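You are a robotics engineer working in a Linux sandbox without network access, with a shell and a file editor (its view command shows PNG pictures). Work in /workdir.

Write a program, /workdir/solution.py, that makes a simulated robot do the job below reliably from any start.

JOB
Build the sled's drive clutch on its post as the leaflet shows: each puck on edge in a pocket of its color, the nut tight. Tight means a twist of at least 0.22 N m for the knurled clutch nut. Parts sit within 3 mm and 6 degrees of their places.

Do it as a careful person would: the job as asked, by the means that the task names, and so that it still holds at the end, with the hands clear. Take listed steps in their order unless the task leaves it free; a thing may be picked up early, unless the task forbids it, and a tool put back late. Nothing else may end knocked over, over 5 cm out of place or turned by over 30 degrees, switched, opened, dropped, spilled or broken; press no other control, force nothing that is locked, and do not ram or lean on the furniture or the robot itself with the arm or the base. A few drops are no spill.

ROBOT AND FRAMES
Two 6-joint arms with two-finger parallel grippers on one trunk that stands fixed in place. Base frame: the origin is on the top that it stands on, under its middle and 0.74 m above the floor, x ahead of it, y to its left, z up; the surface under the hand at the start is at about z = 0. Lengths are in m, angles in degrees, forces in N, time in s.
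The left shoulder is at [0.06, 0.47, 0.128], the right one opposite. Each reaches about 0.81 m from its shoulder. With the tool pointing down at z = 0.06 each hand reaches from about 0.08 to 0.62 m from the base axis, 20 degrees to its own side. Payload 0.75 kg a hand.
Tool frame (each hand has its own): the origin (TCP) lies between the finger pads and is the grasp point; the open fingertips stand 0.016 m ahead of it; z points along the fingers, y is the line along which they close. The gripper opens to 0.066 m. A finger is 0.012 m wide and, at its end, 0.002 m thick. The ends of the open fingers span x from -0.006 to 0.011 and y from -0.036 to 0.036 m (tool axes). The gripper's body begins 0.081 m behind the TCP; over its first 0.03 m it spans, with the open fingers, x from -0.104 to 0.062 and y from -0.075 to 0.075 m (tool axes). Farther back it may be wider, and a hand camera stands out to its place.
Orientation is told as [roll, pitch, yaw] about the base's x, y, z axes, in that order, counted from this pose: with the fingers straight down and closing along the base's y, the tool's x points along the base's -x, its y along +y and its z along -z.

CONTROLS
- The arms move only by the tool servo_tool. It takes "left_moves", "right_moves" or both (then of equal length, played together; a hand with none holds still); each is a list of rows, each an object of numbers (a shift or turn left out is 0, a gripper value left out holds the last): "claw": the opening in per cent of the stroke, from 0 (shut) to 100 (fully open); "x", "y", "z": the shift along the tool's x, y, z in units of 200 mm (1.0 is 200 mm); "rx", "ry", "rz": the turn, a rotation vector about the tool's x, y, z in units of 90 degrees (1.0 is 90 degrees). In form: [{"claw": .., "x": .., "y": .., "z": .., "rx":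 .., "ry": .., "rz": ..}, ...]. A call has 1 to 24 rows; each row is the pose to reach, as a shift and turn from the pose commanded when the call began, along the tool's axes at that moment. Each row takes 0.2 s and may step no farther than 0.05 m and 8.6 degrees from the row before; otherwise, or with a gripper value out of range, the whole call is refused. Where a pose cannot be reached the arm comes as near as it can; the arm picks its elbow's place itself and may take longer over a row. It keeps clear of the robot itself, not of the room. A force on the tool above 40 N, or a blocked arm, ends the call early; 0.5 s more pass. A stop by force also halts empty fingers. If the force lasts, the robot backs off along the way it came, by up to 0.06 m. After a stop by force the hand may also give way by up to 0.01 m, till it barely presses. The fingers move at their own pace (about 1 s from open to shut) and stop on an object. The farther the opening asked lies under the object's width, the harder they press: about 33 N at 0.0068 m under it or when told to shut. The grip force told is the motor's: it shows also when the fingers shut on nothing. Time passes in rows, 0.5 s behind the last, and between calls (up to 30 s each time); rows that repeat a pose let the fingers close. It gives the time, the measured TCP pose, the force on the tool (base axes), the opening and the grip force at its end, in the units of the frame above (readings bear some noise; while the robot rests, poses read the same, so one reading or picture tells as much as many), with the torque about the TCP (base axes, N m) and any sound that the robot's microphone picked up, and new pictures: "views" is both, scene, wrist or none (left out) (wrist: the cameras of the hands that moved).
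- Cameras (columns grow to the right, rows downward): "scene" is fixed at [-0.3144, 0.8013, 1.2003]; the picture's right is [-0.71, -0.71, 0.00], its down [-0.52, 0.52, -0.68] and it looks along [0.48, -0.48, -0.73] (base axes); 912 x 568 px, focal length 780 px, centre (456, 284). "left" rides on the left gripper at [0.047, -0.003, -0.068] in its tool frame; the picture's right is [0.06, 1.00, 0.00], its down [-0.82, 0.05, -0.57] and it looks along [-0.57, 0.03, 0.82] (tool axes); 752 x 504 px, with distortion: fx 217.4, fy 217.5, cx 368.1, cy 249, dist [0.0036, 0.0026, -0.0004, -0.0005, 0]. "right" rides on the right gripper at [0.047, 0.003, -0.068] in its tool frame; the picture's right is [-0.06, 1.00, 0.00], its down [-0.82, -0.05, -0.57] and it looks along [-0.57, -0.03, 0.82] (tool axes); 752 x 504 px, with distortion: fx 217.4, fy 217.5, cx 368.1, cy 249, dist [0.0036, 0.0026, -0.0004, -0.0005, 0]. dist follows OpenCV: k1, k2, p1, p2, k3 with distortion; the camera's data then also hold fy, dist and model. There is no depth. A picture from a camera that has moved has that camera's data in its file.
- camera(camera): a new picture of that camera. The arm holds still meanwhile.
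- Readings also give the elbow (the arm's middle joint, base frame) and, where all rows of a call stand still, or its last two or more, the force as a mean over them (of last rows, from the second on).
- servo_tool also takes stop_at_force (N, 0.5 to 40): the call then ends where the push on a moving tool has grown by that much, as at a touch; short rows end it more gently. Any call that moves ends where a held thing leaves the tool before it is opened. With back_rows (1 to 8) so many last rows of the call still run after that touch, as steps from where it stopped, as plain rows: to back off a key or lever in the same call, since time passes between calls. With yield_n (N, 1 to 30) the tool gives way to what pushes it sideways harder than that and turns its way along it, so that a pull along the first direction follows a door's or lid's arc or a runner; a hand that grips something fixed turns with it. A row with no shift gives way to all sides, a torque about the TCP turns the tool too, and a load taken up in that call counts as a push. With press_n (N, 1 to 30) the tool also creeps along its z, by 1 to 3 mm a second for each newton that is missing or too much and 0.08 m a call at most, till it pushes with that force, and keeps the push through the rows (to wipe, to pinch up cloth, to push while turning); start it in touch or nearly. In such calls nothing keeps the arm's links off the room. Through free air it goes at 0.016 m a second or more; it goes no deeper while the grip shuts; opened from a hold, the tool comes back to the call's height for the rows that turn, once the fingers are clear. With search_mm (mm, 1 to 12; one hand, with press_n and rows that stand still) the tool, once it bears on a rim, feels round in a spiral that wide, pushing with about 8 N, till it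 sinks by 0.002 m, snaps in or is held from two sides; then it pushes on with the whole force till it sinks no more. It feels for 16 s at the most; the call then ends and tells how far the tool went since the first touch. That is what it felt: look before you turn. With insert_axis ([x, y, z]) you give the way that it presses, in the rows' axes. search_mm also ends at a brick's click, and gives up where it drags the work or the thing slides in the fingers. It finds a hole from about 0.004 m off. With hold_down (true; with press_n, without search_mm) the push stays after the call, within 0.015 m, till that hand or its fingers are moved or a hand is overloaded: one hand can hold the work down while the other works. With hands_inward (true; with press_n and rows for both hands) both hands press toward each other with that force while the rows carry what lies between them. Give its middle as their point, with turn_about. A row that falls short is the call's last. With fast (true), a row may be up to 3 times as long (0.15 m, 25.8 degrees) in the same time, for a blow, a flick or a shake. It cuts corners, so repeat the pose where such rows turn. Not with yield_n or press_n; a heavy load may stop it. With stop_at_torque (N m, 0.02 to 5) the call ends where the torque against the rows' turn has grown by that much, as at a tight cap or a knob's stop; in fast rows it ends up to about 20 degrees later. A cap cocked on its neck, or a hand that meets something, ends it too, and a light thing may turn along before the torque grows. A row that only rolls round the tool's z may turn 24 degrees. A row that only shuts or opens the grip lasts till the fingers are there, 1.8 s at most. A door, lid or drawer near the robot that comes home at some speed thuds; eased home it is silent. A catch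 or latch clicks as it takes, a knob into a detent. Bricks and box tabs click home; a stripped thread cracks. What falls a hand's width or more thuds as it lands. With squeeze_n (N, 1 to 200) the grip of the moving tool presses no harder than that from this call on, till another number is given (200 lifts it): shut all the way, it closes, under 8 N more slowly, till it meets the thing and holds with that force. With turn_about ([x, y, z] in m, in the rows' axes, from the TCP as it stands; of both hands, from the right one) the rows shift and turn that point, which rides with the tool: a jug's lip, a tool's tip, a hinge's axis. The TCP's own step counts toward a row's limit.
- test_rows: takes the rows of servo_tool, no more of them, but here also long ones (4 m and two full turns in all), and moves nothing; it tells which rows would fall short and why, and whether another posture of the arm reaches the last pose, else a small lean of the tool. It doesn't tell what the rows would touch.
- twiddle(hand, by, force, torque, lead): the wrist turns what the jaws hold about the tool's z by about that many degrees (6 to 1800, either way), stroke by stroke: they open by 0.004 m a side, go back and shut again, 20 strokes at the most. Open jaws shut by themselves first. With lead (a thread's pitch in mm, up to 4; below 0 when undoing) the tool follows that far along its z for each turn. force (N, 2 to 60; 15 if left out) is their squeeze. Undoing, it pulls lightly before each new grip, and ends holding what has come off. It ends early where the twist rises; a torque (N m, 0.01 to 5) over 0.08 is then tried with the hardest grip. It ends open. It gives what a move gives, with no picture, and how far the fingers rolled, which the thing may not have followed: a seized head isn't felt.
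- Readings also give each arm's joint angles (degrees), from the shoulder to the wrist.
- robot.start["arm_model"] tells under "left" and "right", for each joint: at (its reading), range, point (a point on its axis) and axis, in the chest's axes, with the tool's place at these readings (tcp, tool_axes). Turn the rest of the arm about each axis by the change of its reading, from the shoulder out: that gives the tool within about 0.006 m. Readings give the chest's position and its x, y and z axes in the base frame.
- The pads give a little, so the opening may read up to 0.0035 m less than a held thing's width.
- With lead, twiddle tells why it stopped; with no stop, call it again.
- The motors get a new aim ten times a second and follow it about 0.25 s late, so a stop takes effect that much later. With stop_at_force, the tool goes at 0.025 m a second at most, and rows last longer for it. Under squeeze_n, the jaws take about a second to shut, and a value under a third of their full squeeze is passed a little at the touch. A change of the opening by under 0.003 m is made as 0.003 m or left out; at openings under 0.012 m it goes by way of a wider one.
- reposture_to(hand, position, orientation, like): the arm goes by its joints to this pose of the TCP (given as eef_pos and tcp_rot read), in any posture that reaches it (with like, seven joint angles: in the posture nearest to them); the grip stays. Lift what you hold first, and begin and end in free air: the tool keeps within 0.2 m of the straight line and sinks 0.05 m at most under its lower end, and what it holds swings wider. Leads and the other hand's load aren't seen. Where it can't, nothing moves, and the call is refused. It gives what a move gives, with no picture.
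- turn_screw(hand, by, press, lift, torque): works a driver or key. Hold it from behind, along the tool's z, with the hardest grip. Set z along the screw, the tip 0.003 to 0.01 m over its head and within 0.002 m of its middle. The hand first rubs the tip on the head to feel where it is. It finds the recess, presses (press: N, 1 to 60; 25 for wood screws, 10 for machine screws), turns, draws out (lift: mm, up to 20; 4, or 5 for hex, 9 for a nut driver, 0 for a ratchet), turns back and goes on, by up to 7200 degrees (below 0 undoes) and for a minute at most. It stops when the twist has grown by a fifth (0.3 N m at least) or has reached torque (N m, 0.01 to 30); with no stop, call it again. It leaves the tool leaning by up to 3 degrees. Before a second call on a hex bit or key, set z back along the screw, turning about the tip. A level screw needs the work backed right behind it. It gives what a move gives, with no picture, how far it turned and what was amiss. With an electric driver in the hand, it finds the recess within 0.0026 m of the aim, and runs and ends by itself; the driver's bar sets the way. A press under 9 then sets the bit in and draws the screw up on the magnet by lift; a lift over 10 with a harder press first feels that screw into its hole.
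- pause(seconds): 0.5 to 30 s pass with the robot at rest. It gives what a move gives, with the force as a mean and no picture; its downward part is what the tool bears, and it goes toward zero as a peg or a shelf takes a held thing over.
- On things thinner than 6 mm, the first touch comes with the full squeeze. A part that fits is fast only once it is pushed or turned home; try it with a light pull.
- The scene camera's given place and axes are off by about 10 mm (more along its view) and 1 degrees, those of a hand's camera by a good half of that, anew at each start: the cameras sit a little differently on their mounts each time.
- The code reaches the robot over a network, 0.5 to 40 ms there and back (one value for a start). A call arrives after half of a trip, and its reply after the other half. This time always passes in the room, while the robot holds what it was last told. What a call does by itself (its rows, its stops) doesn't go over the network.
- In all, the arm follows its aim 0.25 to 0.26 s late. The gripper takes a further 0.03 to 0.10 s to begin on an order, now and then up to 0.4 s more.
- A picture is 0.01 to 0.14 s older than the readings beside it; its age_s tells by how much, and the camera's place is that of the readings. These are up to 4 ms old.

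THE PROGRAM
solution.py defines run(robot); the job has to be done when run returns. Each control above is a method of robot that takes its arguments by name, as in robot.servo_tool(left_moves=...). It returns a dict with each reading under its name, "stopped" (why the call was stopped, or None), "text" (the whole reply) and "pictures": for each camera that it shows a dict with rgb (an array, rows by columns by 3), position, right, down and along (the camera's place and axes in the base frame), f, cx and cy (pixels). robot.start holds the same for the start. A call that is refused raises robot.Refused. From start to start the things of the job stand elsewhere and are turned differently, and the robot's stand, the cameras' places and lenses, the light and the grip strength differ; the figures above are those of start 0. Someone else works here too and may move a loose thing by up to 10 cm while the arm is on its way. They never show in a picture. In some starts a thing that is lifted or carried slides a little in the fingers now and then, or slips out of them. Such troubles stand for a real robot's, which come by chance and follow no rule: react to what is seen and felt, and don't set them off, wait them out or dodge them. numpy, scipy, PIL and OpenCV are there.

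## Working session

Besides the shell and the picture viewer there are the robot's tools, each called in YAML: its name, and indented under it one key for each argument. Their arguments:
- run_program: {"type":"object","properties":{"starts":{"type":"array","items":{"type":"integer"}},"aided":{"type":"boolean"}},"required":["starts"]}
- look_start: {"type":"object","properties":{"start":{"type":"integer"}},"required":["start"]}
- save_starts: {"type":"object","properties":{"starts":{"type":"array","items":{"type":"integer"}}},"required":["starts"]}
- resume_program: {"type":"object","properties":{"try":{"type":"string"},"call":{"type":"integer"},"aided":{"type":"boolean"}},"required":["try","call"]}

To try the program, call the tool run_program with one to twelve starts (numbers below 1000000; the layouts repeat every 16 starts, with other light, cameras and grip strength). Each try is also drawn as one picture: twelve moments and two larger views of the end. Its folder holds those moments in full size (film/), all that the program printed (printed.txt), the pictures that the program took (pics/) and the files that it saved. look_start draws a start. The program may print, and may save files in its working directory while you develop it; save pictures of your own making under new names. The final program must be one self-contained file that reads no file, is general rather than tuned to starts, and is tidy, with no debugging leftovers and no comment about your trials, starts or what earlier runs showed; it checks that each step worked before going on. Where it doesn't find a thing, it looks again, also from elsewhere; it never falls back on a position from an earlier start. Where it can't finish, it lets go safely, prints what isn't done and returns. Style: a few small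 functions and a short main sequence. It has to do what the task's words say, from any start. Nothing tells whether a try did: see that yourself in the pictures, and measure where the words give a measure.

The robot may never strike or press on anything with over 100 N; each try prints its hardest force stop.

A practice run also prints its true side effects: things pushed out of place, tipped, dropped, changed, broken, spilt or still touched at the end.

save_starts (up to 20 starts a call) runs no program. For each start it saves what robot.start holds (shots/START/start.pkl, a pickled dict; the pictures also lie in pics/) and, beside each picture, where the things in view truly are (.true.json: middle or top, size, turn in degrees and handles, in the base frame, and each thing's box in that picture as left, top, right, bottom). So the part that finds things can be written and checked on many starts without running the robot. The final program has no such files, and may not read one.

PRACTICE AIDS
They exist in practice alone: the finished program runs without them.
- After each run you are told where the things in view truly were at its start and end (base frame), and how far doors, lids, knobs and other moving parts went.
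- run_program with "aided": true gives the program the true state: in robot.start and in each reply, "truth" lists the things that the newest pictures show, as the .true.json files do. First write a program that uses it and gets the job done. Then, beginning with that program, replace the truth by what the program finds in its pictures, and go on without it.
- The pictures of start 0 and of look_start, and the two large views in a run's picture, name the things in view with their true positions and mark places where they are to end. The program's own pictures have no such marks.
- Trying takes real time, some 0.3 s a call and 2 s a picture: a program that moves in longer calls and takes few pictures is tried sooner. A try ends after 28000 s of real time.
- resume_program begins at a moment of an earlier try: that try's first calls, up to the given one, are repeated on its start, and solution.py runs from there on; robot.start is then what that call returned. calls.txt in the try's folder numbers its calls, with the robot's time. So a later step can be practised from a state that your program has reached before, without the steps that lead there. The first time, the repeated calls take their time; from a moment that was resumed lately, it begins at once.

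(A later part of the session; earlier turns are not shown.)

```bash
cd /workdir; cat dev/src/10_parts.py dev/src/20_view.py dev/src/25_find.py
```

```text
"""Builds the sled's drive clutch on its post, in the order of the leaflet.

Every part is a solid of revolution, so it is found and measured by fitting its outline to the edges in a
hand camera's picture. The same fits correct the arms' readings. The left hand does the building; the
right hand brings over what lies beyond the left one's reach.
Poses are 4 x 4 matrices in the base frame. A hand's pose is that of the point between its fingertips,
a part's pose that of the middle of its underside, with z along its axis.
"""
from contextlib import suppress

import cv2
import numpy as np
from scipy.optimize import least_squares
from scipy.spatial.transform import Rotation

MM = 0.001
DEG = np.pi / 180
UP = np.array([0.0, 0.0, 1.0])
norm, inv = np.linalg.norm, np.linalg.inv


class Trouble(Exception):
    """The job can't be finished."""


class Mishap(Exception):
    """A step went wrong and may be tried again."""


def pose(position=(0, 0, 0), turn=(0, 0, 0)):
    matrix = np.eye(4)
    matrix[:3, :3] = cv2.Rodrigues(np.array(turn, float))[0]
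    matrix[:3, 3] = position
    return matrix


def about(axis, angle):
    return pose(turn=np.eye(3)[axis] * angle)


def carry(matrix, points):
    return np.asarray(points) @ matrix[:3, :3].T + matrix[:3, 3]


def turn_of(matrix):
    return Rotation.from_matrix(matrix[:3, :3]).as_rotvec()


def raised(matrix, height):
    return pose(UP * height) @ matrix


def angle_between(a, b):
    return np.arctan2(norm(np.cross(a, b)), np.dot(a, b))


def circle(radius, height, angles):
    return np.stack(np.broadcast_arrays(radius * np.cos(angles), radius * np.sin(angles), height), -1)


# ---------------------------------------------------------------- the parts

class Part:
    """A solid of revolution. Its profile lists (radius, height) in mm: outward, up, then inward."""

    def __init__(self, name, colour, profile, face, grip=None):
        self.name, self.colour = name, colour
        self.profile = np.array(profile, float) * MM
        self.radius, self.height = self.profile.max(0)
        self.face = np.array(face, float) * MM    # inner radius, outer radius and height of its telling face
        self.width, self.depth = np.array(grip or (0, 0)) * MM   # of the grip; depth is from the top
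        solid = np.zeros((680, 320), np.uint8)       # its cross-section, in quarters of a millimetre
        cv2.fillPoly(solid, [np.round(self.profile / MM * 4).astype(np.int32) + (2, 40)], 1)
        solid[:, :2] = solid[:, 2:3]
        self.solid = cv2.erode(solid, np.ones((3, 3), np.uint8)) > 0

    def hides(self, points, eye):
        """Which of these points (in its own frame) the part hides from the eye."""
        way = (eye - points) / norm(eye - points, axis=1, keepdims=True)
        middle, size = UP * self.height / 2, np.hypot(self.radius, self.height / 2)
        along = ((middle - points) * way).sum(1, keepdims=True)
        near = norm(points + along * way - middle, axis=1) < size
        steps = np.maximum(along[near] + np.linspace(-size, size, 100), 0.8 * MM)
        ray = points[near, None] + way[near, None] * steps[..., None]
        row = np.clip(ray[..., 2] * 4 / MM + 40.5, 0, 679).astype(int)
        column = np.clip(np.hypot(ray[..., 0], ray[..., 1]) * 4 / MM + 2.5, 0, 319).astype(int)
        near[near] = self.solid[row, column].any(1)
        return near

    def outline(self, eye):
        """Points and directions of the rims and flanks that the eye sees, all in the part's frame."""
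        points, ways = [], []
        bearing, distance = np.arctan2(eye[1], eye[0]), np.hypot(eye[0], eye[1])
        for (r, h), (r_next, h_next) in zip(self.profile, np.roll(self.profile, -1, 0)):
            if r > 0:
                angles = np.linspace(0, 2 * np.pi, int(20 + r / MM), endpoint=False)
                points.append(circle(r, h, angles))
                ways.append(circle(1, 0, angles + np.pi / 2))
            if r == r_next and h_next - h > 6 * MM and distance > r > 0:
                for side in (-1, 1):
                    heights = np.linspace(h, h_next, int(6 + (h_next - h) / MM / 4))[1:-1]
                    points.append(circle(r, heights, bearing + side * np.arccos(r / distance)))
                    ways.append(np.tile(UP, (len(heights), 1)))
        points, ways = np.vstack(points), np.vstack(ways)
        seen = ~self.hides(points, eye)
        return points[seen], ways[seen]


def tube(bore, radius, low, high):
    return [(bore, low), (radius, low), (radius, high), (bore, high)]


RED, BLUE, TEAL, GREY, WARM, OTHER = range(6)
POST = Part("post", GREY, [(0, 22.6), (75, 22.6), (12.5, 35.5), (12.5, 129.7), (10.5, 131.8), (5.6, 131.8),
                           (5.6, 152), (5, 153), (0, 153)], (25, 75, 22.6))
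BUSHING = Part("bronze bushing", WARM, [(13, 0), (18, 0), (18, 22), (13.8, 22)], (13.8, 18, 22), (36, 10))
WHITE_WASHER = Part("white thrust washer", GREY, tube(12.9, 22, 0.7, 3.3), (12.9, 22, 3.3), (44, 7))
SHEAVE = Part("sliding sheave", GREY, [(13, 0), (20, 0), (75, 12), (75, 52), (72.3, 52), (72.3, 17), (19, 17),
                                       (19, 49), (17.7, 51), (14, 51)], (72, 75, 52), (38, 18))
SEAT = Part("black spring seat", GREY, tube(20, 27, 0.7, 3.3), (20, 27, 3.3), (54, 7))
SPRING = Part("clutch spring", WARM, tube(21.5, 25.5, 1.5, 22.5), (21.5, 25.5, 22.5), (51, 11))
RED_PUCK = Part("red puck", RED, tube(0, 13.8, -7.8, 7.8), (9, 14, 8), (16, 15))
BLUE_PUCK = Part("blue puck", BLUE, tube(0, 13.8, -7.8, 7.8), (5, 14, 8), (16, 15))
COLLAR = Part("stepped collar", GREY, [(13, 0), (26, 0), (26, 3.6), (17, 3.6), (17, 17.3), (15.8, 18.5), (13, 18.5)],
              (17, 26, 3.6), (34, 10))
COVER = Part("clutch cover", WARM, [(18, 0), (75, 0), (75, 2.4), (64.4, 4.2), (26, 4), (26, 15.5), (17.8, 15.5)],
             (26, 75, 2.4), (52, 9))
STEEL_WASHER = Part("steel washer", GREY, tube(6.8, 22, 0.7, 3.3), (6.8, 22, 3.3), (44, 7))
NUT = Part("clutch nut", GREY, tube(6.3, 18.8, 0, 16), (6.3, 18.8, 16), (38, 10))
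PUCKS = (RED_PUCK, BLUE_PUCK)
THIN_RINGS = (WHITE_WASHER, SEAT, STEEL_WASHER)
RINGS = (POST, SHEAVE, COVER, BUSHING, WHITE_WASHER, SEAT, SPRING, COLLAR, STEEL_WASHER, NUT)
POCKET = np.array([(29.3, -11.65, 16.5), (65.5, 11.65, 28.6)]) * MM    # a box in the sheave; red ones at 0, 120, 240 deg
PUCK_SEAT = np.array([46.5, 0, 32]) * MM


def box_outline(corners, eye):
    """Points and directions of the edges that bound a box as the eye sees it."""
    points, ways, facing = [], [], np.array([eye < corners[0], eye > corners[1]])
    for axis, i, j in np.ndindex(3, 2, 2):
        b, c = (axis + 1) % 3, (axis + 2) % 3
        if facing[i, b] != facing[j, c]:
            edge = np.linspace(*corners, 3 + int(np.ptp(corners[:, axis]) / (2 * MM)))[1:-1]
            edge[:, b], edge[:, c] = corners[i, b], corners[j, c]
            points.append(edge)
            ways.append(np.tile(np.eye(3)[axis], (len(edge), 1)))
    return np.vstack(points), np.vstack(ways)


def joined(pieces):
    """One outline from several, each given with its pose."""
    def outline(eye):
        edges = [(place, *piece(carry(inv(place), eye))) for piece, place in pieces]
        return (np.vstack([carry(place, points) for place, points, _ in edges]),
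                np.vstack([ways @ place[:3, :3].T for place, _, ways in edges]))
    return outline


# ---------------------------------------------------------------- seeing

FINGER = np.array([(11.3, 18.4, -36), (5.1, 0, 0), (-5.1, 0, 0), (-18.7, 3.75, -36)]) * MM   # outline of a tip
FINGER_ROOT = np.array([(-33, 7.7, -74), (-33, 90, -74), (24, 90, -62), (27, 6, -62), (15, 6, -50)]) * MM


def finger_points(points, opening, side):
    return (points + (0, opening / 2, 0)) * (1, side, 1)


class View:
    """A hand camera's picture, with the place from which it was taken."""

    def __init__(self, picture, camera, hand, opening, grey=None):
        self.camera, self.hand, self.opening, self.grey = camera, hand, opening, grey
        self.focal = np.array([picture["f"], picture.get("fy", picture["f"])])
        self.centre = np.array([picture["cx"], picture["cy"]])
        self.dist = np.array(picture.get("dist", np.zeros(5)), float)
        self.image = cv2.GaussianBlur(np.float32(picture["rgb"]), (0, 0), 0.7)
        light = cv2.GaussianBlur(self.image.mean(2), (0, 0), 1.5)[..., None] + 30
        self.slopes = [cv2.Sobel(self.image, -1, *order, ksize=1) / 2 for order in ((1, 0), (0, 1))]
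        self.light = light
        self.clear = np.zeros(self.image.shape[:2], np.float32)
        self.clear[3:-3, 3:-3] = 1

    def mask_fingers(self):
        for side in (-1, 1):
            tip = finger_points(FINGER, self.opening, side)
            root = finger_points(FINGER_ROOT, self.opening, side)
            for corners in (np.vstack([tip, root[:1], tip[1] + 1.8 * (tip[0] - tip[1])]), root):
                hull = cv2.convexHull(np.int32(self.project(carry(self.hand, corners))))
                cv2.fillPoly(self.clear, [hull], 0)
                cv2.polylines(self.clear, [hull], True, 0, 5)

    @property
    def eye(self):
        return self.camera[:3, 3]

    def project(self, points):
        local = (points - self.eye) @ self.camera[:3, :3]
        depth = np.maximum(local[..., 2], 1e-3)
        x, y = np.clip(local[..., 0] / depth, -4, 4), np.clip(local[..., 1] / depth, -4, 4)
        k1, k2, p1, p2, k3 = self.dist
        r2 = np.minimum(x * x + y * y, 6)
        grow = 1 + r2 * (k1 + r2 * (k2 + r2 * k3))
        bent = [x * grow + 2 * p1 * x * y + p2 * (r2 + 2 * x * x), y * grow + p1 * (r2 + 2 * y * y) + 2 * p2 * x * y]
        return np.stack(bent, -1) * self.focal + self.centre

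    def colours(self, points):
        """At these points: the kind of colour (-1 where hidden) and whether it is as bright as paper."""
        pixels = self.project(points)
        colour = sample(self.image, pixels)
        level = np.log((colour + 12) / (self.grey + 12))
        red, blue = level[..., 0] - level[..., 1], level[..., 2] - level[..., 1]
        kind = np.select([sample(self.clear, pixels) < 0.99, (red > 0.45) & (red + 1.6 * blue > 0.2),
                          (blue > 0.25) & (blue - red > 0.6), (red < -0.14) & (blue < 0.03),
                          np.hypot(red, blue) < 0.22, blue < -0.1], [-1, RED, BLUE, TEAL, GREY, WARM], OTHER)
        return kind, (kind == GREY) & (colour.mean(-1) > 0.5 * (255 + self.grey.mean()))

    def normals(self, points, ways):
        """Where edges show in the picture, and the directions across them."""
        pixels = self.project(points)
        along = self.project(points + 1e-4 * ways) - pixels
        return pixels, along[..., ::-1] * (1, -1) / (norm(along, axis=-1, keepdims=True) + 1e-12)

    def edge_strength(self, pixels, normals):
        """The step in colour across each normal, and the same as a share of the brightness."""
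        gx, gy = (sample(slope, pixels) for slope in self.slopes)
        nx, ny = normals[..., :1], normals[..., 1:]
        across, along = norm(gx * nx + gy * ny, axis=-1), norm(gx * ny - gy * nx, axis=-1)
        return across, np.maximum(across - along, 0) / np.maximum(sample(self.light, pixels), 30)

    def find_edges(self, points, ways, reach):
        """For each model edge, the likeliest picture edge within reach (pixels), and how clear it is."""
        pixels, normals = self.normals(points, ways)
        steps = np.linspace(-reach, reach, int(8 * reach) + 1)
        trail = pixels[:, None] + steps[:, None] * normals[:, None]
        step, share = self.edge_strength(trail, normals[:, None])
        peak = np.zeros(step.shape, bool)
        peak[:, 1:-1] = (step[:, 1:-1] >= step[:, :-2]) & (step[:, 1:-1] > step[:, 2:])
        clearness = peak * share ** 2 / (share ** 2 + 0.04 ** 2) * (sample(self.clear, trail) > 0.99)
        best = (clearness * share ** 0.3 * np.exp(-0.7 * (steps / reach) ** 2)).argmax(1)
        rows = np.arange(len(points))
        around = np.stack([step[rows, np.clip(best + k, 0, len(steps) - 1)] for k in (-3, 0, 3)])
        bend = np.minimum(around[0] - 2 * around[1] + around[2], -1e-3)
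        shift = steps[best] + np.clip(0.375 * (around[0] - around[2]) / bend, -0.5, 0.5)
        found = pixels + shift[:, None] * normals
        ahead, behind = (sample(self.image, found + k * normals).mean(1) for k in (2, -2))
        glare = 0.3 * (ahead - behind) / (ahead + behind + 10)     # the bright side of an edge bleeds outward
        return found + glare[:, None] * normals, normals, clearness[rows, best]


def sample(image, pixels):
    flat = np.float32(pixels).reshape(len(pixels), -1, 2)
    values = cv2.remap(image, flat[..., 0], flat[..., 1], cv2.INTER_LINEAR)
    return values.reshape(pixels.shape[:-1] + values.shape[2:])


def hidden(view, points, covers):
    """Which of these points the covering (part, pose) pairs hide."""
    return np.any([part.hides(carry(inv(place), points), carry(inv(place), view.eye)) for part, place in covers], 0)


def visible_edges(view, outline, place, covers=()):
    """The outline's edges (own frame) that neither the fingers nor the covers hide."""
    points, ways = outline(carry(inv(place), view.eye))
    seen = (sample(view.clear, view.project(carry(place, points))) > 0.99) & ~hidden(view, carry(place, points), covers)
    return points[seen], ways[seen]


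def fit(view, outline, guess, spread, reaches=(4, 2.5, 1.5, 1.5), covers=(), start=None, pivot=(0, 0, 0)):
    """Moves an outline from the guess onto the picture's edges; gives its pose and the share that matches.

    spread tells how far the guess may be off: three shifts and three turns about the pivot, in its own axes.
    """
    to_pivot = pose(pivot)
    offset = inv(guess @ to_pivot) @ (guess if start is None else start) @ to_pivot
    state, spread = np.r_[offset[:3, 3], turn_of(offset)], np.array(spread, float)

    def placed(x):
        return guess @ to_pivot @ pose(x[:3], x[3:]) @ inv(to_pivot)

    for reach in reaches:
        points, ways = visible_edges(view, outline, placed(state), covers)
        if len(points) < 12:
            return placed(state), 0.0
        found, normals, weight = view.find_edges(carry(placed(state), points), ways @ placed(state)[:3, :3].T, reach)

        def gaps(x):
            return ((view.project(carry(placed(x), points)) - found) * normals).sum(1)

        gap = gaps(state)
        slope = np.stack([(gaps(state + 1e-5 * unit) - gap) / 1e-5 for unit in np.eye(6)], 1)
        change = np.zeros(6)
        for _ in range(5):
            trust = weight / (1 + ((gap + slope @ change) / (0.3 * reach)) ** 2) * 200 / len(points)
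            change = -np.linalg.solve(slope.T * trust @ slope + np.diag(spread ** -2),
                                      slope.T * trust @ gap + state / spread ** 2)
        state = state + change
    return placed(state), float(np.mean(weight * np.exp(-(gaps(state) / 0.9) ** 2)))


def best_shift(view, outline, place, shifts, covers=(), toll=0.0):
    """The pose, among these shifts of it (base axes), whose outline meets the most edges, and how many."""
    points, ways = visible_edges(view, outline, place, covers)
    if len(points) < 12:
        return place, 0.0
    keep = slice(None, None, 1 + len(points) // 130)
    points, ways = carry(place, points[keep]), ways[keep] @ place[:3, :3].T
    pixels = view.project(points + shifts[:, None])
    share = view.edge_strength(pixels, view.normals(points, ways)[1])[1]
    score = (share / (share + 0.05) * sample(view.clear, pixels)).mean(1)
    return pose(shifts[np.argmax(score * (1 - toll * norm(shifts, axis=1)))]) @ place, score.max()


def grid(*axes):
    """All points of a grid; each axis is given as (half its length, its step)."""
    ticks = [step * np.arange(-round(half / step), round(half / step) + 1) for half, step in axes]
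    return np.stack(np.meshgrid(*ticks, indexing="ij"), -1).reshape(-1, len(axes))


def finger_outline(opening):
    shares = np.linspace(0.08, 0.92, 14)[:, None]
    points, ways = [], []
    for side in (-1, 1):
        corners = finger_points(FINGER, opening, side)
        for a, b, at in zip(corners, corners[1:], (shares, shares[2:-2], shares)):
            points.append(a + at * (b - a))
            ways.append(np.tile(b - a, (len(at), 1)) / norm(b - a))
    return lambda eye: (np.vstack(points), np.vstack(ways))


# ---------------------------------------------------------------- finding things

RAIL_TOP, PUCK_AXIS = 14 * MM, 19 * MM       # heights at which the thin rings and the pucks are laid out
TURNS = np.linspace(0, 2 * np.pi, 36, endpoint=False)


class Thing:
    """A part and where it is."""

    def __init__(self, part, place, match=0.0):
        self.part, self.place, self.match = part, place, match

    @property
    def spot(self):
        return self.place[:3, 3] * (1, 1, 0)

    @property
    def top(self):
        return max(carry(self.place, circle(r, h, TURNS))[:, 2].max() for r, h in self.part.profile)

    def overlaps(self, other):
        return norm(self.spot - other.spot) < 0.75 * (self.part.radius + other.part.radius)


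def cells_around(middle, half, step):
    ticks = np.arange(-half, half, step)
    return np.stack(np.broadcast_arrays(middle[0] + ticks[:, None], middle[1] + ticks, middle[2]), -1)


def peaks(cells, score, least, count):
    found = (score == cv2.dilate(score, np.ones((11, 11)))) & (score > least)
    return cells[found][np.argsort(-score[found])[:count]]


def ring_guesses(view, part, middle):
    """Poses at which the picture, seen from above, has rims like those of the part's face."""
    step, height = part.radius / 12, RAIL_TOP * (part in THIN_RINGS)
    cells = cells_around(middle + UP * (height + part.face[2]), 0.34, step)
    pixels = view.project(cells)
    image = cv2.GaussianBlur(sample(view.image, pixels), (0, 0), 0.7)
    slope = np.gradient(image, axis=0) + 1j * np.gradient(image, axis=1)
    clear = cv2.erode(np.uint8(sample(view.clear, pixels) > 0.99), np.ones((3, 3)))
    edges = clear * (slope ** 2).sum(2) / ((abs(slope) ** 2).sum(2) + (0.06 * (image.mean(2) + 30)) ** 2)
    x, y = np.mgrid[-15:16, -15:16]
    rims = sum(np.exp(-(np.hypot(x, y) - r / step) ** 2 / 1.5) for r in part.face[:2])
    rims = rims / rims.sum() * np.exp(2j * np.arctan2(y, x))
    score = cv2.filter2D(edges.real.copy(), -1, rims.real) + cv2.filter2D(edges.imag.copy(), -1, rims.imag)
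    return [pose(cell - UP * part.face[2]) for cell in peaks(cells, score, 0.18, 5)]


def puck_poses(spot, axis_height):
    """How a puck may lie at a spot: on edge, turned in several ways, or flat."""
    on_edge = [pose(spot + UP * axis_height) @ about(2, yaw * DEG) @ about(0, np.pi / 2) for yaw in range(0, 180, 30)]
    return on_edge + [pose(spot + UP * 8 * MM)]


def puck_guesses(view, part, middle):
    """Poses for the patches that have a puck's colour."""
    cells = cells_around(middle + UP * PUCK_AXIS, 0.34, 3 * MM)
    share = cv2.GaussianBlur(np.float32(view.colours(cells)[0] == part.colour), (0, 0), 3)
    shifts, guesses = grid((12 * MM, 1.5 * MM), (12 * MM, 1.5 * MM), (0, 1)), []
    for cell in peaks(cells, share, 0.35, 9):
        tries = [best_shift(view, part.outline, place, shifts) for place in puck_poses(cell * (1, 1, 0), PUCK_AXIS)]
        guesses.append(max(tries, key=lambda tried: tried[1])[0])
    return guesses


def is_plausible(view, thing):
    """Whether it is near and mostly in view, has its colour, and has the table around it and not a leaflet."""
    part, place = thing.part, thing.place
    shown = len(visible_edges(view, part.outline, place)[0]) / len(part.outline(carry(inv(place), view.eye))[0])
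    face = view.colours(carry(place, circle(part.face[:2].mean(), part.face[2], TURNS)))[0]
    around, paper = view.colours(thing.spot + circle(part.radius + np.array([[0.012], [0.02], [0.03]]), 0, TURNS))
    seen = max(1, np.sum(around >= 0))
    return (thing.match > 0.33 and shown > 0.5 and norm(thing.spot - view.eye) < 0.46 + part.radius
            and (part in PUCKS or np.sum(face == part.colour) > 0.4 * np.sum(face >= 0))
            and np.sum(around == GREY) > 0.15 * seen and np.sum(paper) < 0.5 * seen)


def measure(view, part, guess, doubt, rise, covers=()):
    """Searches around a guess that may be off by the doubt, and by the rise in height; then fits the outline."""
    step = max(1.3 * norm(guess[:3, 3] - view.eye) / view.focal[0], doubt / 16)
    shifts = grid((doubt, step), (doubt, step), (min(rise, doubt), 3 * step))
    start = best_shift(view, part.outline, guess, shifts, covers)[0]
    spread = [doubt] * 3 + [5 * DEG] * 3 if part in PUCKS else [0.02, 0.02, rise / 3] + [2 * rise] * 3
    return Thing(part, *fit(view, part.outline, guess, spread, covers=covers, start=start))


def find_parts(view, parts, rise):
    """The parts that a view shows. Where several would fit one spot, the best fit counts."""
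    middle, found = (view.eye - 0.08 * view.hand[:3, 0]) * (1, 1, 0), []
    for part in parts:
        for guess in (puck_guesses if part in PUCKS else ring_guesses)(view, part, middle):
            found.append(measure(view, part, guess, 0.3 * part.radius, rise))
    return without_rivals([thing for thing in found if is_plausible(view, thing)])


def without_rivals(things):
    kept = []
    for thing in sorted(things, key=lambda thing: (thing.part.radius > 0.05, thing.match), reverse=True):
        if not any(thing.overlaps(other) for other in kept):
            kept.append(thing)
    return kept


def leaflet_feet(kind, light, grey):
    """Long straight steps from the table's grey up to a brighter grey beyond it, in a picture seen from above."""
    before, beyond = np.roll(light, 1, 0), np.roll(light, -1, 0)
    step = (beyond > 1.08 * before) & (beyond > grey) & (np.roll(kind, 2, 0) == GREY) & (np.roll(kind, -1, 0) == GREY)
    return cv2.morphologyEx(cv2.dilate(np.uint8(step), np.ones((3, 1))), cv2.MORPH_OPEN, np.ones((1, 25)))


def map_table(views):
    """The cells of the table that are the foot of a leaflet, teal (the idler's parts) and wood (rack and rail)."""
    cells = cells_around(np.array([0.4, 0, 0]), 0.8, 4 * MM)[100:290]
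    votes, total = np.zeros((3,) + cells.shape[:2]), 1e-9
    for view in views:
        kind = view.colours(cells)[0]
        foot = leaflet_feet(kind, sample(view.image, view.project(cells)).mean(2), view.grey.mean())
        weight = cv2.erode(np.uint8(kind >= 0), np.ones((7, 7))) / norm(cells - view.eye, axis=2) ** 4
        votes, total = votes + weight * np.stack([foot, kind == TEAL, kind == WARM]), total + weight
    foot, teal, wood = votes / total > 0.3
    _, labels, sizes, _ = cv2.connectedComponentsWithStats(cv2.dilate(np.uint8(foot), np.ones((3, 9))))
    foot &= sizes[labels, cv2.CC_STAT_WIDTH] > 60
    teal = cv2.morphologyEx(np.uint8(teal), cv2.MORPH_OPEN, np.ones((3, 3))) > 0
    return [cells[::3, ::3][found[::3, ::3]] for found in (foot, teal, wood)]
```

```bash
cd /workdir; cat dev/src/30_arm.py dev/src/40_bench.py
```

```text
# ---------------------------------------------------------------- the arms

UPPER_ARM, FOREARM, WRIST_TO_TCP = 0.3059, 0.3000, 0.1997
TIPS = pose((3 * MM, 0, 16 * MM))            # the fingertips in the tool frame
DOWN = np.diag([-1.0, 1.0, -1.0, 1.0])       # the tool pointing down
LOWEST = np.array([-170, -85, 14, -165, 25, -168]) * DEG
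HIGHEST = np.array([170, 79, 160, 165, 123, 168]) * DEG
FULL_OPENING = 0.066


def hand_pose(position, yaw, lean=0.0):
    """Fingers down, turned by the yaw; with lean they point away from the camera's side."""
    return pose(position) @ about(2, yaw) @ about(1, -lean) @ DOWN


class Arm:
    """One arm. Joints: bearing, upper arm from upright, elbow, forearm roll, wrist pitch, wrist roll."""

    def __init__(self, robot, side):
        self.robot, self.side = robot, side
        self.shoulder = np.array([0.06, 0.47 if side == "left" else -0.47, 0.128])
        self.error = np.zeros(8)       # six joint offsets and two sags, which the readings lack
        self.sightings = []            # what calibrate() goes by
        self.read(robot.start)
        picture = robot.start["pictures"][side]
        camera = pose(picture["position"])
        camera[:3, :3] = Rotation.from_matrix(np.c_[picture["right"], picture["down"], picture["along"]]).as_matrix()
        self.mount = inv(self.forward(self.joints) @ TIPS) @ camera
        self.bias = np.zeros(6)        # what the commands need beyond friction, as with a load
        self.held = None               # the thing in the fingers, placed in the hand's frame
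        self.reset()

    def read(self, reply):
        tool = pose(reply[self.side + "_eef_pos"])
        tool[:3, :3] = Rotation.from_euler("xyz", reply[self.side + "_tcp_rot"], degrees=True).as_matrix()
        self.joints = self.inverse(tool @ DOWN)
        self.opening = reply[self.side + "_opening"]
        self.reply = reply

    def forward(self, q):
        elbow = pose(self.shoulder) @ about(2, q[0]) @ about(1, q[1]) @ pose(UP * UPPER_ARM)
        wrist = elbow @ about(1, q[2]) @ pose(UP * FOREARM)
        return wrist @ about(2, q[3]) @ about(1, q[4]) @ about(2, q[5]) @ pose(UP * WRIST_TO_TCP)

    def forearm(self, hand):
        """Points along the middle of the arm, from the wrist back to the middle of the upper arm."""
        q = self.inverse(hand @ inv(TIPS))
        upper = carry(about(2, q[0]) @ about(1, q[1]), UP * UPPER_ARM)
        wrist = carry(hand @ inv(TIPS), -UP * WRIST_TO_TCP)
        return np.vstack([np.linspace(wrist, self.shoulder + upper, 16), self.shoulder + np.linspace(upper, upper / 2, 8)])

    def inverse(self, tool):
        """The joints for a tool pose; beyond reach, the elbow comes out straight."""
        x, y, z = carry(tool, -UP * WRIST_TO_TCP) - self.shoulder
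        elbow = np.arccos(np.clip((x * x + y * y + z * z - UPPER_ARM ** 2 - FOREARM ** 2)
                                  / (2 * UPPER_ARM * FOREARM), -1, 1))
        bearing = np.arctan2(y, x)
        upper = np.arctan2(np.hypot(x, y), z) - np.arctan2(FOREARM * np.sin(elbow), UPPER_ARM + FOREARM * np.cos(elbow))
        wrist = (about(1, -upper - elbow) @ about(2, -bearing) @ tool)[:3, :3]
        return np.array([bearing, upper, elbow, np.arctan2(wrist[1, 2], wrist[0, 2]),
                         np.arccos(np.clip(wrist[2, 2], -1, 1)), np.arctan2(wrist[2, 1], -wrist[2, 0])])

    @staticmethod
    def levers(q):
        """How hard the arm's weight turns the shoulder and the elbow."""
        return 1.5 * np.sin(q[1]) + np.sin(q[1] + q[2]), np.sin(q[1] + q[2])

    def friction(self, q):
        """The middle and half the width of the band in which a command doesn't move each joint."""
        half = np.array([0.2, 0.25 + 0.42 * abs(self.levers(q)[0]), 0.38, 0.1, 0.2, 0.17]) * DEG
        return half * (0, -1, -1, 0, 0, 0), half

    def bend(self, q, error):
        return error[:6] + np.r_[0, error[6:] * self.levers(q), 0, 0, 0]

    def hand_at(self, q, error=None):
        return self.forward(q + self.bend(q, self.error if error is None else error)) @ TIPS

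    @property
    def hand(self):
        return self.hand_at(self.joints)

    def joints_for(self, hand):
        true = self.inverse(hand @ inv(TIPS))
        return true - self.bend(true - self.bend(true, self.error), self.error)

    def reaches(self, hand, margin=0.0):
        q = self.joints_for(hand)
        return bool(np.all(q > LOWEST + margin * np.array([0, 0, 1, 0, 0, 0])) and np.all(q < HIGHEST)
                    and self.inverse(hand @ inv(TIPS))[2] > 0)

    def within_reach(self, hand):
        """The pose, drawn toward the shoulder if the arm would have to stretch for it."""
        x, y, z = carry(hand @ inv(TIPS), -UP * WRIST_TO_TCP) - self.shoulder
        elbow = LOWEST[2] + self.error[2] + self.error[7]
        limit = np.sqrt(UPPER_ARM ** 2 + FOREARM ** 2 + 2 * UPPER_ARM * FOREARM * np.cos(elbow) - z * z)
        return pose(np.array([x, y, 0]) * min(0, limit / np.hypot(x, y) - 1)) @ hand

    def resting_command(self):
        return self.joints + self.friction(self.joints)[0] + self.bias

    def bearing(self, point):
        return np.arctan2(point[1] - self.shoulder[1], point[0] - self.shoulder[0])

    def reset(self):
        """Gives the motors a known aim again, since rows count from the last one."""
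        self.command, self.adrift = self.resting_command(), False
        tool = self.forward(self.command)
        turn = Rotation.from_matrix((tool @ DOWN)[:3, :3]).as_euler("xyz", degrees=True)
        self.read(self.robot.reposture_to(hand=self.side, position=tool[:3, 3].tolist(), orientation=turn.tolist(),
                                          like=self.reply[self.side + "_joint angles"]))

    def send(self, commands, claw=None, **options):
        """Plays joint commands as rows."""
        for first in range(0, len(commands), 24):
            origin, rows = inv(self.forward(self.command)), []
            for self.command in commands[first:first + 24]:
                step = origin @ self.forward(self.command)
                values = np.r_[step[:3, 3] / 0.2, turn_of(step) / (90 * DEG)]
                rows.append(dict(zip(("x", "y", "z", "rx", "ry", "rz"), values.tolist())))
                if claw is not None:
                    rows[-1]["claw"] = float(np.clip(100 * claw / FULL_OPENING, 0, 100))
            self.read(self.robot.servo_tool(**{self.side + "_moves": rows}, **options))
            if self.reply["stopped"]:
                self.command, self.adrift = self.joints, True
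                raise Mishap(f"the {self.side} arm was {self.reply['stopped'].split(';')[0]}")
            if "out of reach" in self.reply["text"]:
                self.reset()
                raise Mishap(f"the {self.side} arm fell short")

    def follow(self, path, claw=None, touching=False, **options):
        """Takes the joints along a path, leading each by its friction, and learns from what they miss."""
        commands, last, way = [], self.joints, np.zeros(6)
        for q in path:
            moving = abs(q - last) > 0.05 * DEG
            way, last = np.where(moving, np.sign(q - last), way), np.where(moving, q, last)
            middle, half = self.friction(q)
            commands.append(q + middle + way * half + self.bias)
        self.send(commands + [commands[-1]] * 2 + [q + middle + self.bias], claw, **options)
        if not touching:
            self.bias = self.bias + 0.6 * abs(way) * (q - self.joints)

    def line(self, start, goal, step):
        """Joints along the straight way between two poses; the hand turns the way its wrist can."""
        q_start, q_goal = self.joints_for(start), self.joints_for(goal)
        yaw = (q_goal - q_start) @ (1, 0, 0, 0, 0, -1)
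        rest = turn_of(inv(start) @ about(2, -yaw) @ goal)
        count = int(max(norm(goal[:3, 3] - start[:3, 3]) / step, (abs(yaw) + norm(rest)) / (6 * DEG))) + 1
        path = []
        for share in np.arange(1, count + 1) / count:
            hand = about(2, share * yaw) @ start @ pose(turn=share * rest)
            hand[:3, 3] = start[:3, 3] + share * (goal[:3, 3] - start[:3, 3])
            path.append(np.clip(self.joints_for(self.within_reach(hand)), LOWEST - DEG, HIGHEST))
        return path

    def move(self, *goals, step=0.022, claw=None, touching=False):
        starts = (self.hand,) + goals
        self.follow([q for a, b in zip(starts, goals) for q in self.line(a, b, step)], claw, touching)

    def touch_down(self, goal, doubt):
        """Feels its way down to a surface that lies within the doubt of the goal."""
        for _ in range(3):
            with suppress(Mishap):
                self.follow(self.line(self.hand, raised(goal, -doubt), 1.5 * MM), touching=True, stop_at_force=8)
            if self.hand[2, 3] < goal[2, 3] + doubt:
                return

    def settle(self, goal, tolerance=0.9 * MM, tries=4):
        """Comes down onto the goal until the fingertips end close to it: the joints stick in smaller steps."""
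        for _ in range(tries):
            miss = goal[:3, 3] - self.hand[:3, 3]
            if norm(miss * (1, 1, 0.4)) < tolerance:
                return
            self.move(raised(goal, 6 * MM), goal, step=4 * MM)

    def roll_by(self, angle):
        self.send([self.command + np.eye(6)[5] * angle * share for share in (0.25, 0.5, 0.75, 1, 1, 1)])

    def set_jaws(self, opening):
        self.send([self.command] * 6, opening)

    def picture(self):
        return self.robot.camera(camera=self.side)["pictures"][self.side]

    def view_of(self, picture, joints):
        hand = self.hand_at(joints)
        view = View(picture, hand @ self.mount, hand, self.opening, self.grey)
        view.mask_fingers()
        view.joints = joints
        return view

    def look(self):
        return self.view_of(self.picture(), self.joints)

    def find_mount(self, pictures):
        """Finds how the camera sits on the hand: in the mean of several pictures only the fingers are sharp."""
        mean = dict(pictures[0], rgb=np.mean([picture["rgb"] for picture in pictures], 0))
        view, outline = View(mean, self.mount, np.eye(4), self.opening), finger_outline(self.opening)
        shifts = grid((12 * MM, 0.8 * MM), (12 * MM, 0.8 * MM), (24 * MM, 2 * MM)) @ self.mount[:3, :3].T
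        start = best_shift(view, outline, np.eye(4), shifts)[0]
        hand, match = fit(view, outline, np.eye(4), [0.01] * 3 + [0.3 * DEG] * 3, start=start)
        if match < 0.4:
            raise Trouble(f"the {self.side} camera doesn't show the fingers")
        self.mount = inv(hand) @ self.mount
        self.grey = np.median([picture["rgb"][:200] for picture in pictures], (0, 1, 2))   # mostly the table

    def note(self, view, thing, height, landmark=None):
        """Keeps a sighting of a thing that is known to stand level at this height, for calibrate()."""
        part = thing.part
        middle = thing.place @ pose(UP * part.face[2])
        spread = 0.5 * MM + 0.3 * norm(middle[:3, 3] - view.eye) ** 2 / view.focal[0] / part.radius
        self.sightings.append((view.joints, inv(view.hand) @ middle, height + part.face[2], spread,
                               part.radius > 0.05, landmark))

    def calibrate(self, known=()):
        """Finds the joint errors by which sighted things stand level, at their heights, and stay in one place."""
        def misfit(error):
            rows, landmarks = [error / (np.array([1, 1.5, 1.5, 1.5, 1.5, 1.5, 0.7, 0.7]) * DEG)], {}
            for joints, seen, height, spread, wide, landmark in self.sightings:
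                place = self.hand_at(joints, error) @ seen
                rows.append(np.r_[(place[2, 3] - height) / spread, wide * place[:2, 2] / (spread * 8)])
                if landmark:
                    landmarks.setdefault(landmark, []).append((*place[:2, 3], 1 / spread))
            for landmark, places in landmarks.items():
                places = np.array(places)
                middle = known[landmark][:2] if landmark in known else np.average(places[:, :2], 0, places[:, 2] ** 2)
                rows.append(((places[:, :2] - middle) * places[:, 2:]).ravel())
            return np.concatenate(rows)
        self.error = least_squares(misfit, self.error, loss="soft_l1", x_scale=DEG, max_nfev=25).x


# ---------------------------------------------------------------- the bench

CARRY_HEIGHT = 0.2
STOCK = {POST: 1, BUSHING: 1, WHITE_WASHER: 1, SHEAVE: 1, SEAT: 2, SPRING: 1, RED_PUCK: 3, BLUE_PUCK: 3, COLLAR: 1,
         COVER: 1, STEEL_WASHER: 1, NUT: 1}
SURVEY = {"left": [(0.20, 0.50, 0), (0.40, 0.50, 15), (0.38, 0.20, 15), (0.28, 0.18, 0), (0.15, 0.18, 0)],  # x, y, lean
          "right": [(0.38, -0.36, 25), (0.38, -0.15, 15), (0.28, -0.13, 0), (0.15, -0.18, 0), (0.27, -0.36, 0)]}
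ROBOT_PARTS = [(0, 0, 0.055, 0.05), (0, 0, 0.03, 1), (0.06, 0.47, 0.11, 0.03), (0.06, -0.47, 0.11, 0.03)]


def block(xs, ys, depths):
    """Points that fill a box in the hand's frame (mm); depths count back from the fingertips."""
    ticks = [np.linspace(low, high, 1 + int(np.ceil((high - low) / 16))) for low, high in (xs, ys, depths)]
    return np.stack(np.meshgrid(*ticks), -1).reshape(-1, 3) * (MM, MM, -MM)


GRIPPER = np.vstack([block((-28, 22), (-85, 85), (97, 127)), block((-107, -28), (-22, 22), (111, 151)),
                     block((22, 62), (-22, 22), (72, 130))])
FINGER_BODY = np.vstack([block((-5 - 0.42 * depth, 5 + 0.27 * depth), (0, 2 + 0.5 * depth), (depth, depth))
                         for depth in range(0, 81, 16)])


def posts(cells, radius, top):
    return np.c_[cells[:, :2], np.tile((radius, top), (len(cells), 1))]


def clearance(points, obstacles, most=0.05):
    """How far these points keep from obstacles, which are upright cylinders: x, y, radius and top."""
    extent = most + obstacles[:, 2] + norm(np.ptp(points[:, :2], axis=0))
    near = obstacles[norm(obstacles[:, :2] - points[0, :2], axis=1) < extent]
    beside = np.hypot(points[:, :1] - near[:, 0], points[:, 1:2] - near[:, 1]) - near[:, 2]
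    return np.maximum(beside, points[:, 2:] - near[:, 3]).min(initial=most)


def room_for(arm, hand, opening, obstacles):
    """The clearance of the gripper, the arm and the fingers in this pose; the fingers may pass closer."""
    fingers = np.vstack([finger_points(FINGER_BODY, opening, side) for side in (-1, 1)])
    return min(clearance(carry(hand, GRIPPER), obstacles), clearance(carry(hand, fingers), obstacles) + 0.012,
               clearance(arm.forearm(hand), obstacles + (0, 0, 0.03, 0.03)))


class Bench:
    """The two arms and what is known of the things around them."""

    def __init__(self, robot):
        self.left, self.right = Arm(robot, "left"), Arm(robot, "right")
        self.busy = self.left                  # the arm that last set out
        self.things = []                       # the post and the parts that are still loose
        self.mounted = []                      # the parts on the post, placed in its frame
        self.fixtures = np.array(ROBOT_PARTS)
        self.wood = np.zeros((0, 4))
        self.rail = np.pi / 2                  # the direction of the rail under the thin rings
        self.front = 0.42                      # up to this x, no leaflet is in a raised hand's way

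    @property
    def post(self):
        return next(thing for thing in self.things if thing.part is POST)

    @property
    def stack(self):
        """The post and all that is on it, as (part, pose) pairs."""
        return [(POST, self.post.place)] + [(thing.part, self.post.place @ thing.place) for thing in self.mounted]

    def count(self, part):
        return sum(thing.part is part for thing in self.things + self.mounted)

    def obstacles(self, without=None, finished=False):
        """All that is in a hand's way now, or will be when the clutch is finished."""
        rows = [(*self.post.spot[:2], thing.part.radius, thing.top) for thing in self.mounted]
        rows += [(*self.post.spot[:2], 0.075, 0.12), (*self.post.spot[:2], 0.026, 0.137)] * finished
        for thing in self.things:
            if thing.part is POST:
                rows += [(*thing.spot[:2], POST.radius, 0.036), (*thing.spot[:2], 12.5 * MM, POST.height)]
            elif thing is not without:
                rows.append((*thing.spot[:2], thing.part.radius, thing.top))
        return np.vstack([self.fixtures] + rows)

    # ------------------------------------------------------------ getting about

    def travel(self, arm, goal, claw=None):
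        """Up, back from the leaflets and the camera's pole, across, and down; the other arm makes way."""
        self.park(self.left if arm is self.right else self.right)
        self.busy = arm
        if arm.adrift:
            arm.reset()
        arm.move(*self.way(arm, goal), goal, claw=claw)

    def way(self, arm, goal):
        def lifted(hand, low=-1.0, high=1.0):
            x, y, z = hand[:3, 3]
            return arm.within_reach(pose((np.clip(x, low, high) - x, 0, max(0.0, CARRY_HEIGHT - z))) @ hand)
        start = arm.hand
        if norm((inv(start) @ goal)[:3, 3]) < 0.05 and norm(turn_of(inv(start) @ goal)) < 5 * DEG:
            return []
        return [lifted(start), lifted(start, 0.19, self.front), lifted(goal, 0.19, self.front), lifted(goal)]

    def park(self, arm):
        rest = hand_pose((0.25, 0.9 * arm.shoulder[1], 0.28), 0)
        if norm(rest[:3, 3] - arm.hand[:3, 3]) > 0.03:
            arm.move(*self.way(arm, rest), rest, claw=FULL_OPENING)

    # ------------------------------------------------------------ looking about

    def survey(self):
        """Looks over the table with both hands, corrects their readings, and maps what stands there."""
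        shots = {self.left: [], self.right: []}
        for arm in (self.right, self.left):
            for x, y, lean in SURVEY[arm.side]:
                self.park(self.left if arm is self.right else self.right)
                arm.move(hand_pose((x, y, 0.22), 0, lean * DEG))
                shots[arm].append((arm.picture(), arm.joints))
        self.take_stock(shots)
        for part in STOCK:
            self.look_for(part, np.array([self.front + 0.1, -0.2, 0]))
        self.find_rail()

    def find_rail(self):
        rings = np.array([thing.spot[:2] for thing in self.things if thing.part in THIN_RINGS])
        cells = self.wood[norm(self.wood[:, None, :2] - rings, axis=2).min(1) < 0.04, :2]
        points = np.vstack([rings, cells])
        self.rail = np.arctan2(*np.linalg.svd(points - points.mean(0))[2][0, ::-1])

    def take_stock(self, shots):
        for arm, taken in shots.items():
            arm.find_mount([picture for picture, _ in taken])
            self.level(arm, taken, 24 * MM)
        self.map_fixtures([arm.view_of(*shot) for arm, taken in shots.items() for shot in taken])
        found = self.level(self.left, shots[self.left], 9 * MM)
        known = {thing.part: thing.spot for thing in self.vote(found)}
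        self.things = self.vote(found + self.level(self.right, shots[self.right], 9 * MM, known))

    def level(self, arm, shots, rise, known=()):
        """Calibrates an arm by what its pictures show, and gives all that they show."""
        arm.sightings, found = [], []
        for shot in shots:
            view = arm.view_of(*shot)
            for thing in self.parts_in(view, rise):
                found.append((view, thing))
                if thing.match > 0.5 and thing.part in RINGS:
                    arm.note(view, thing, RAIL_TOP * (thing.part in THIN_RINGS), STOCK[thing.part] == 1 and thing.part)
        arm.calibrate(known)
        return [Thing(thing.part, arm.hand_at(view.joints) @ inv(view.hand) @ thing.place, thing.match)
                for view, thing in found]

    def parts_in(self, view, rise=9 * MM):
        """What a view shows on the table: not a leaflet's drawing, the idler's hub or a part on the post."""
        covers = self.stack if self.mounted else []
        return [thing for thing in find_parts(view, RINGS + PUCKS * (rise < 0.01), rise)
                if clearance(thing.spot[None] + UP * 0.02, self.fixtures) > 0.015
                and not np.any(hidden(view, thing.spot[None], covers))]

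    def look_at(self, spot):
        """Looks down on a spot from the nearer hand and adds what was missing."""
        arm = self.left if spot[1] > 0 else self.right
        lean = np.clip(1.3 * (spot[0] - 0.2), 0, 28 * DEG)
        hand = arm.within_reach(hand_pose(spot + (-0.25 * np.tan(lean), 0, CARRY_HEIGHT), 0, lean))
        if arm.reaches(hand, -DEG) and room_for(arm, hand, FULL_OPENING, self.fixtures) > 0.02:
            self.travel(arm, hand, FULL_OPENING)
            for thing in sorted(self.parts_in(arm.look()), key=lambda thing: -thing.match):
                if (thing.match > 0.42 and self.count(thing.part) < STOCK[thing.part]
                        and not any(thing.overlaps(other) for other in self.things)):
                    self.things.append(thing)

    def look_for(self, part, near):
        """Looks at a spot and then farther and farther from it, till no part of this kind is missing."""
        spots = [np.array([x, y, 0]) for x in (0.13, 0.3, 0.47, 0.64) for y in (-0.5, -0.3, -0.1, 0.1, 0.3, 0.55)]
        for spot in [near] + sorted(spots, key=lambda spot: norm(spot - near)):
            if self.count(part) < STOCK[part]:
                self.look_at(spot)
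        if self.count(part) < STOCK[part]:
            raise Trouble(f"the {part.name} can't be found")

    def map_fixtures(self, views):
        feet, teal, wood = map_table(views)
        leaflets = [posts(feet + (back, 0, 0), 8 * MM, min(0.3, 3 * back)) for back in np.arange(0.008, 0.21, 0.016)]
        self.fixtures = np.vstack([ROBOT_PARTS, posts(teal, 0.012, 0.045), *leaflets])
        self.wood = posts(wood, 8 * MM, RAIL_TOP)
        self.front = feet[:, 0].min(initial=0.6) - 0.03

    @staticmethod
    def vote(found):
        """Merges sightings into things; each spot goes to the part that most pictures vouch for."""
        merged, kept = [], []
        for thing in found:
            same = [other for other in found if other.part is thing.part and other.overlaps(thing)]
            if thing.match == max(other.match for other in same):
                merged.append(Thing(thing.part, thing.place, sum(other.match - 0.25 for other in same)))
        for thing in without_rivals(merged):
            if sum(other.part is thing.part for other in kept) < STOCK[thing.part]:
                kept.append(thing)
        return kept
```

```bash
cd /workdir; cat dev/src/50_handle.py
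```

```text
# ---------------------------------------------------------------- picking up and putting down

HOVER = 0.03          # of the fingertips over a part, for the last look
ENOUGH_ROOM = 8 * MM
ANY_LEAN = (0, 10, 20, 30)


def jaws_for(part):
    return min(FULL_OPENING, part.width + 0.02)


def on_edge(thing):
    return abs(thing.place[2, 2]) < 0.5


def corner(hand):
    """How far the lower corners of the fingertips lie under their middle."""
    return abs(hand[2, 0]) * 5 * MM


def on_rail(thing):
    return thing.part in THIN_RINGS and thing.place[2, 3] > RAIL_TOP / 2


def grip_pose(thing, yaw, lean):
    hand = hand_pose(thing.spot + UP * (thing.top - thing.part.depth), yaw, lean)
    if thing.part in THIN_RINGS:
        return raised(hand, corner(hand) / 2 if on_rail(thing) else corner(hand) + thing.place[2, 3] - hand[2, 3])
    return hand


def grip_yaw(thing, wanted):
    """A ring may be gripped at any yaw, a puck by its faces only."""
    if not on_edge(thing):
        return wanted
    across = np.arctan2(thing.place[0, 2], -thing.place[1, 2])
    return across + np.pi * np.round((wanted - across) / np.pi)


def best_grip(bench, arm, thing, leans, finished=False):
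    """The room at the best grip of a thing (below 0 if there is none), and the hand's yaw and lean for it."""
    options, bearing = [(-1.0, -1.0, 0.0, 0.0)], arm.bearing(thing.spot)
    obstacles = bench.obstacles(thing, finished)
    for yaw in {grip_yaw(thing, bearing + turn * DEG) for turn in range(-150, 151, 10)}:
        if on_rail(thing) and thing.part.radius * abs(np.cos(yaw - bench.rail)) < 18 * MM:
            continue        # the fingertips would meet the rail's ridges
        for lean in np.array(leans) * DEG:
            hand = grip_pose(thing, yaw, lean)
            if arm.reaches(hand, 8 * DEG) and arm.reaches(raised(hand, thing.part.depth + HOVER)):
                room = room_for(arm, hand, jaws_for(thing.part), obstacles)
                strain = 12 * abs(lean) + 2 * abs(yaw - bearing) + 30 * max(0, 40 * DEG - arm.joints_for(hand)[2])
                options.append((min(room, 0.02) - strain * MM, room, yaw, lean))
    return max(options)[1:]


def holds(arm, part):
    return abs(arm.opening - part.width + 1.2 * MM) < 3.5 * MM


def pick_up(bench, arm, thing, leans):
    """Takes a thing after a close look at it; gives it placed in the hand's frame."""
    part = thing.part
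    for _ in range(3):
        room, yaw, lean = best_grip(bench, arm, thing, leans)
        if room < 0:
            raise Mishap(f"no room to take the {part.name}")
        bench.travel(arm, raised(grip_pose(thing, yaw, lean), part.depth + HOVER), jaws_for(part))
        view, expected = arm.look(), thing.spot
        guesses = [thing.place] + (puck_poses(thing.spot, PUCK_AXIS) if part in PUCKS else [])
        seen = max((measure(view, part, guess, 0.02, 0.012, bench.stack) for guess in guesses), key=lambda it: it.match)
        LOG("seen", view, seen)
        if not is_plausible(view, seen):
            bench.things.remove(thing)
            raise Mishap(f"the {part.name} isn't where it was")
        thing.place = seen.place
        if norm(thing.spot - expected) < 0.015 and abs(grip_yaw(thing, yaw) - yaw) < 12 * DEG:
            break
    grip = grip_pose(thing, grip_yaw(thing, yaw), lean)
    arm.move(raised(grip, part.depth + 8 * MM), raised(grip, part.depth), step=8 * MM)
    arm.settle(raised(grip, part.depth), 1.5 * MM, 2)
    if part in THIN_RINGS and not on_rail(thing):
        arm.touch_down(grip, 5 * MM)
    else:
        arm.move(grip, step=4 * MM, touching=True)
    arm.set_jaws(0)
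    held = Thing(part, inv(arm.hand) @ thing.place)
    held.place[1, 3] = 0
    LOG("gripped", arm, held)
    if not holds(arm, part):
        let_go(arm, part, 0.02, HOVER)
        raise Mishap(f"the {part.name} isn't between the fingers")
    arm.held = held
    bench.things.remove(thing)
    arm.move(raised(grip, HOVER), step=8 * MM)
    return held


def check_hold(arm, view, held):
    """Measures anew how the part sits in the fingers."""
    part, guess = held.part, view.hand @ held.place
    shifts = grid((7 * MM, 0.7 * MM), (0.7 * MM, 0.7 * MM), (7 * MM, MM)) @ view.hand[:3, :3].T
    start = best_shift(view, part.outline, guess, shifts, toll=25)[0]
    tilt = (1 if part in PUCKS else 5) * DEG
    place, match = fit(view, part.outline, guess, [4 * MM] * 3 + [tilt, tilt, 0.1 * DEG], start=start)
    LOG("held", view, held, place, match)
    if match < 0.3 or not holds(arm, part):
        raise Mishap(f"the {part.name} has shifted in the fingers")
    held.place = inv(view.hand) @ place


def hand_for(held, position, yaw, lean=0.0):
    """The hand's pose that holds a ring level at this position, or a puck on edge with this lean."""
    if held.part in PUCKS:
        return hand_pose(position, yaw, lean) @ pose(-held.place[:3, 3])
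    heading = -held.place[0, :3]
    return pose(position) @ about(2, yaw - np.arctan2(heading[1], heading[0])) @ inv(held.place)


def let_go(arm, part, margin, rise):
    arm.bias = arm.bias * (part.radius < 0.05)     # the load is off the arm
    arm.move(arm.hand, touching=True)
    arm.set_jaws(min(FULL_OPENING, part.width + margin))
    arm.held = None
    arm.move(raised(arm.hand, rise), step=8 * MM)


def free_spot(bench, arm, held, leans):
    """A hand pose that sets a held part down on clear table, where the left hand can take it at any later time."""
    part, obstacles = held.part, bench.obstacles(finished=True)
    spots = grid((0.18, 0.015), (0.42, 0.015), (0, 1)) + (0.27, 0.26, 0)
    effort = np.max([abs(norm(spots - each.shoulder * (1, 1, 0), axis=1) - 0.37) for each in (arm, bench.left)], 0)
    for spot in spots[np.argsort(effort + 0.1 * norm(spots - bench.post.spot, axis=1) * (arm is bench.left))]:
        if clearance(spot[None] - UP, np.vstack([obstacles, bench.wood]), 1) < part.radius + 0.03:
            continue
        for turn, lean in ((0, 0), (0, 20), (-30, 0), (30, 0), (-30, 20), (30, 20), (-60, 20), (60, 20)):
            hand = hand_for(held, spot + UP * part.radius * (part in PUCKS), arm.bearing(spot) + turn * DEG, lean * DEG)
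            if (arm.reaches(hand, 15 * DEG) and room_for(arm, hand, jaws_for(part), obstacles) > 2 * ENOUGH_ROOM
                    and best_grip(bench, bench.left, Thing(part, hand @ held.place), leans, True)[0] > 2 * ENOUGH_ROOM):
                return hand
    raise Trouble(f"no free spot for the {part.name}")


def set_aside(bench, arm, held):
    hand = free_spot(bench, arm, held, (0, 10, 20) if held.part in PUCKS else (0,))
    hand = raised(hand, max(0.0, corner(hand) - hand[2, 3]))
    bench.travel(arm, raised(hand, 0.02))
    arm.touch_down(hand, 8 * MM)
    LOG("aside", arm, held, hand)
    place = arm.hand @ held.place
    place[2, 3] = held.part.radius * (held.part in PUCKS)
    bench.things.append(Thing(held.part, place))
    let_go(arm, held.part, 0.02, 0.04)


def bring_near(bench, thing):
    """Moves a thing into the left hand's reach, with whichever hand has more room at it."""
    arm = max((bench.left, bench.right), key=lambda arm: min(0.012, best_grip(bench, arm, thing, ANY_LEAN)[0]))
    set_aside(bench, arm, pick_up(bench, arm, thing, ANY_LEAN))


def leans_for(part):
    return (0,) if part in (NUT, SHEAVE) else (0, 10, 20, 30) if part in PUCKS else (0, 10, 20)


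def fetch(bench, part):
    """Gets a part of this kind into the left hand."""
    for _ in range(3):
        thing = max((thing for thing in bench.things if thing.part is part), key=lambda thing: thing.spot[1])
        if best_grip(bench, bench.left, thing, leans_for(part))[0] > ENOUGH_ROOM:
            return pick_up(bench, bench.left, thing, leans_for(part))
        bring_near(bench, thing)
    raise Mishap(f"the {part.name} is out of the left hand's reach")


def clear_around_post(bench):
    """Moves away the parts that the growing clutch would wall in."""
    for thing in [thing for thing in bench.things if thing.part not in (POST, BUSHING, WHITE_WASHER, SHEAVE)]:
        if max(best_grip(bench, arm, thing, ANY_LEAN, True)[0] for arm in (bench.left, bench.right)) < ENOUGH_ROOM:
            bring_near(bench, thing)
```

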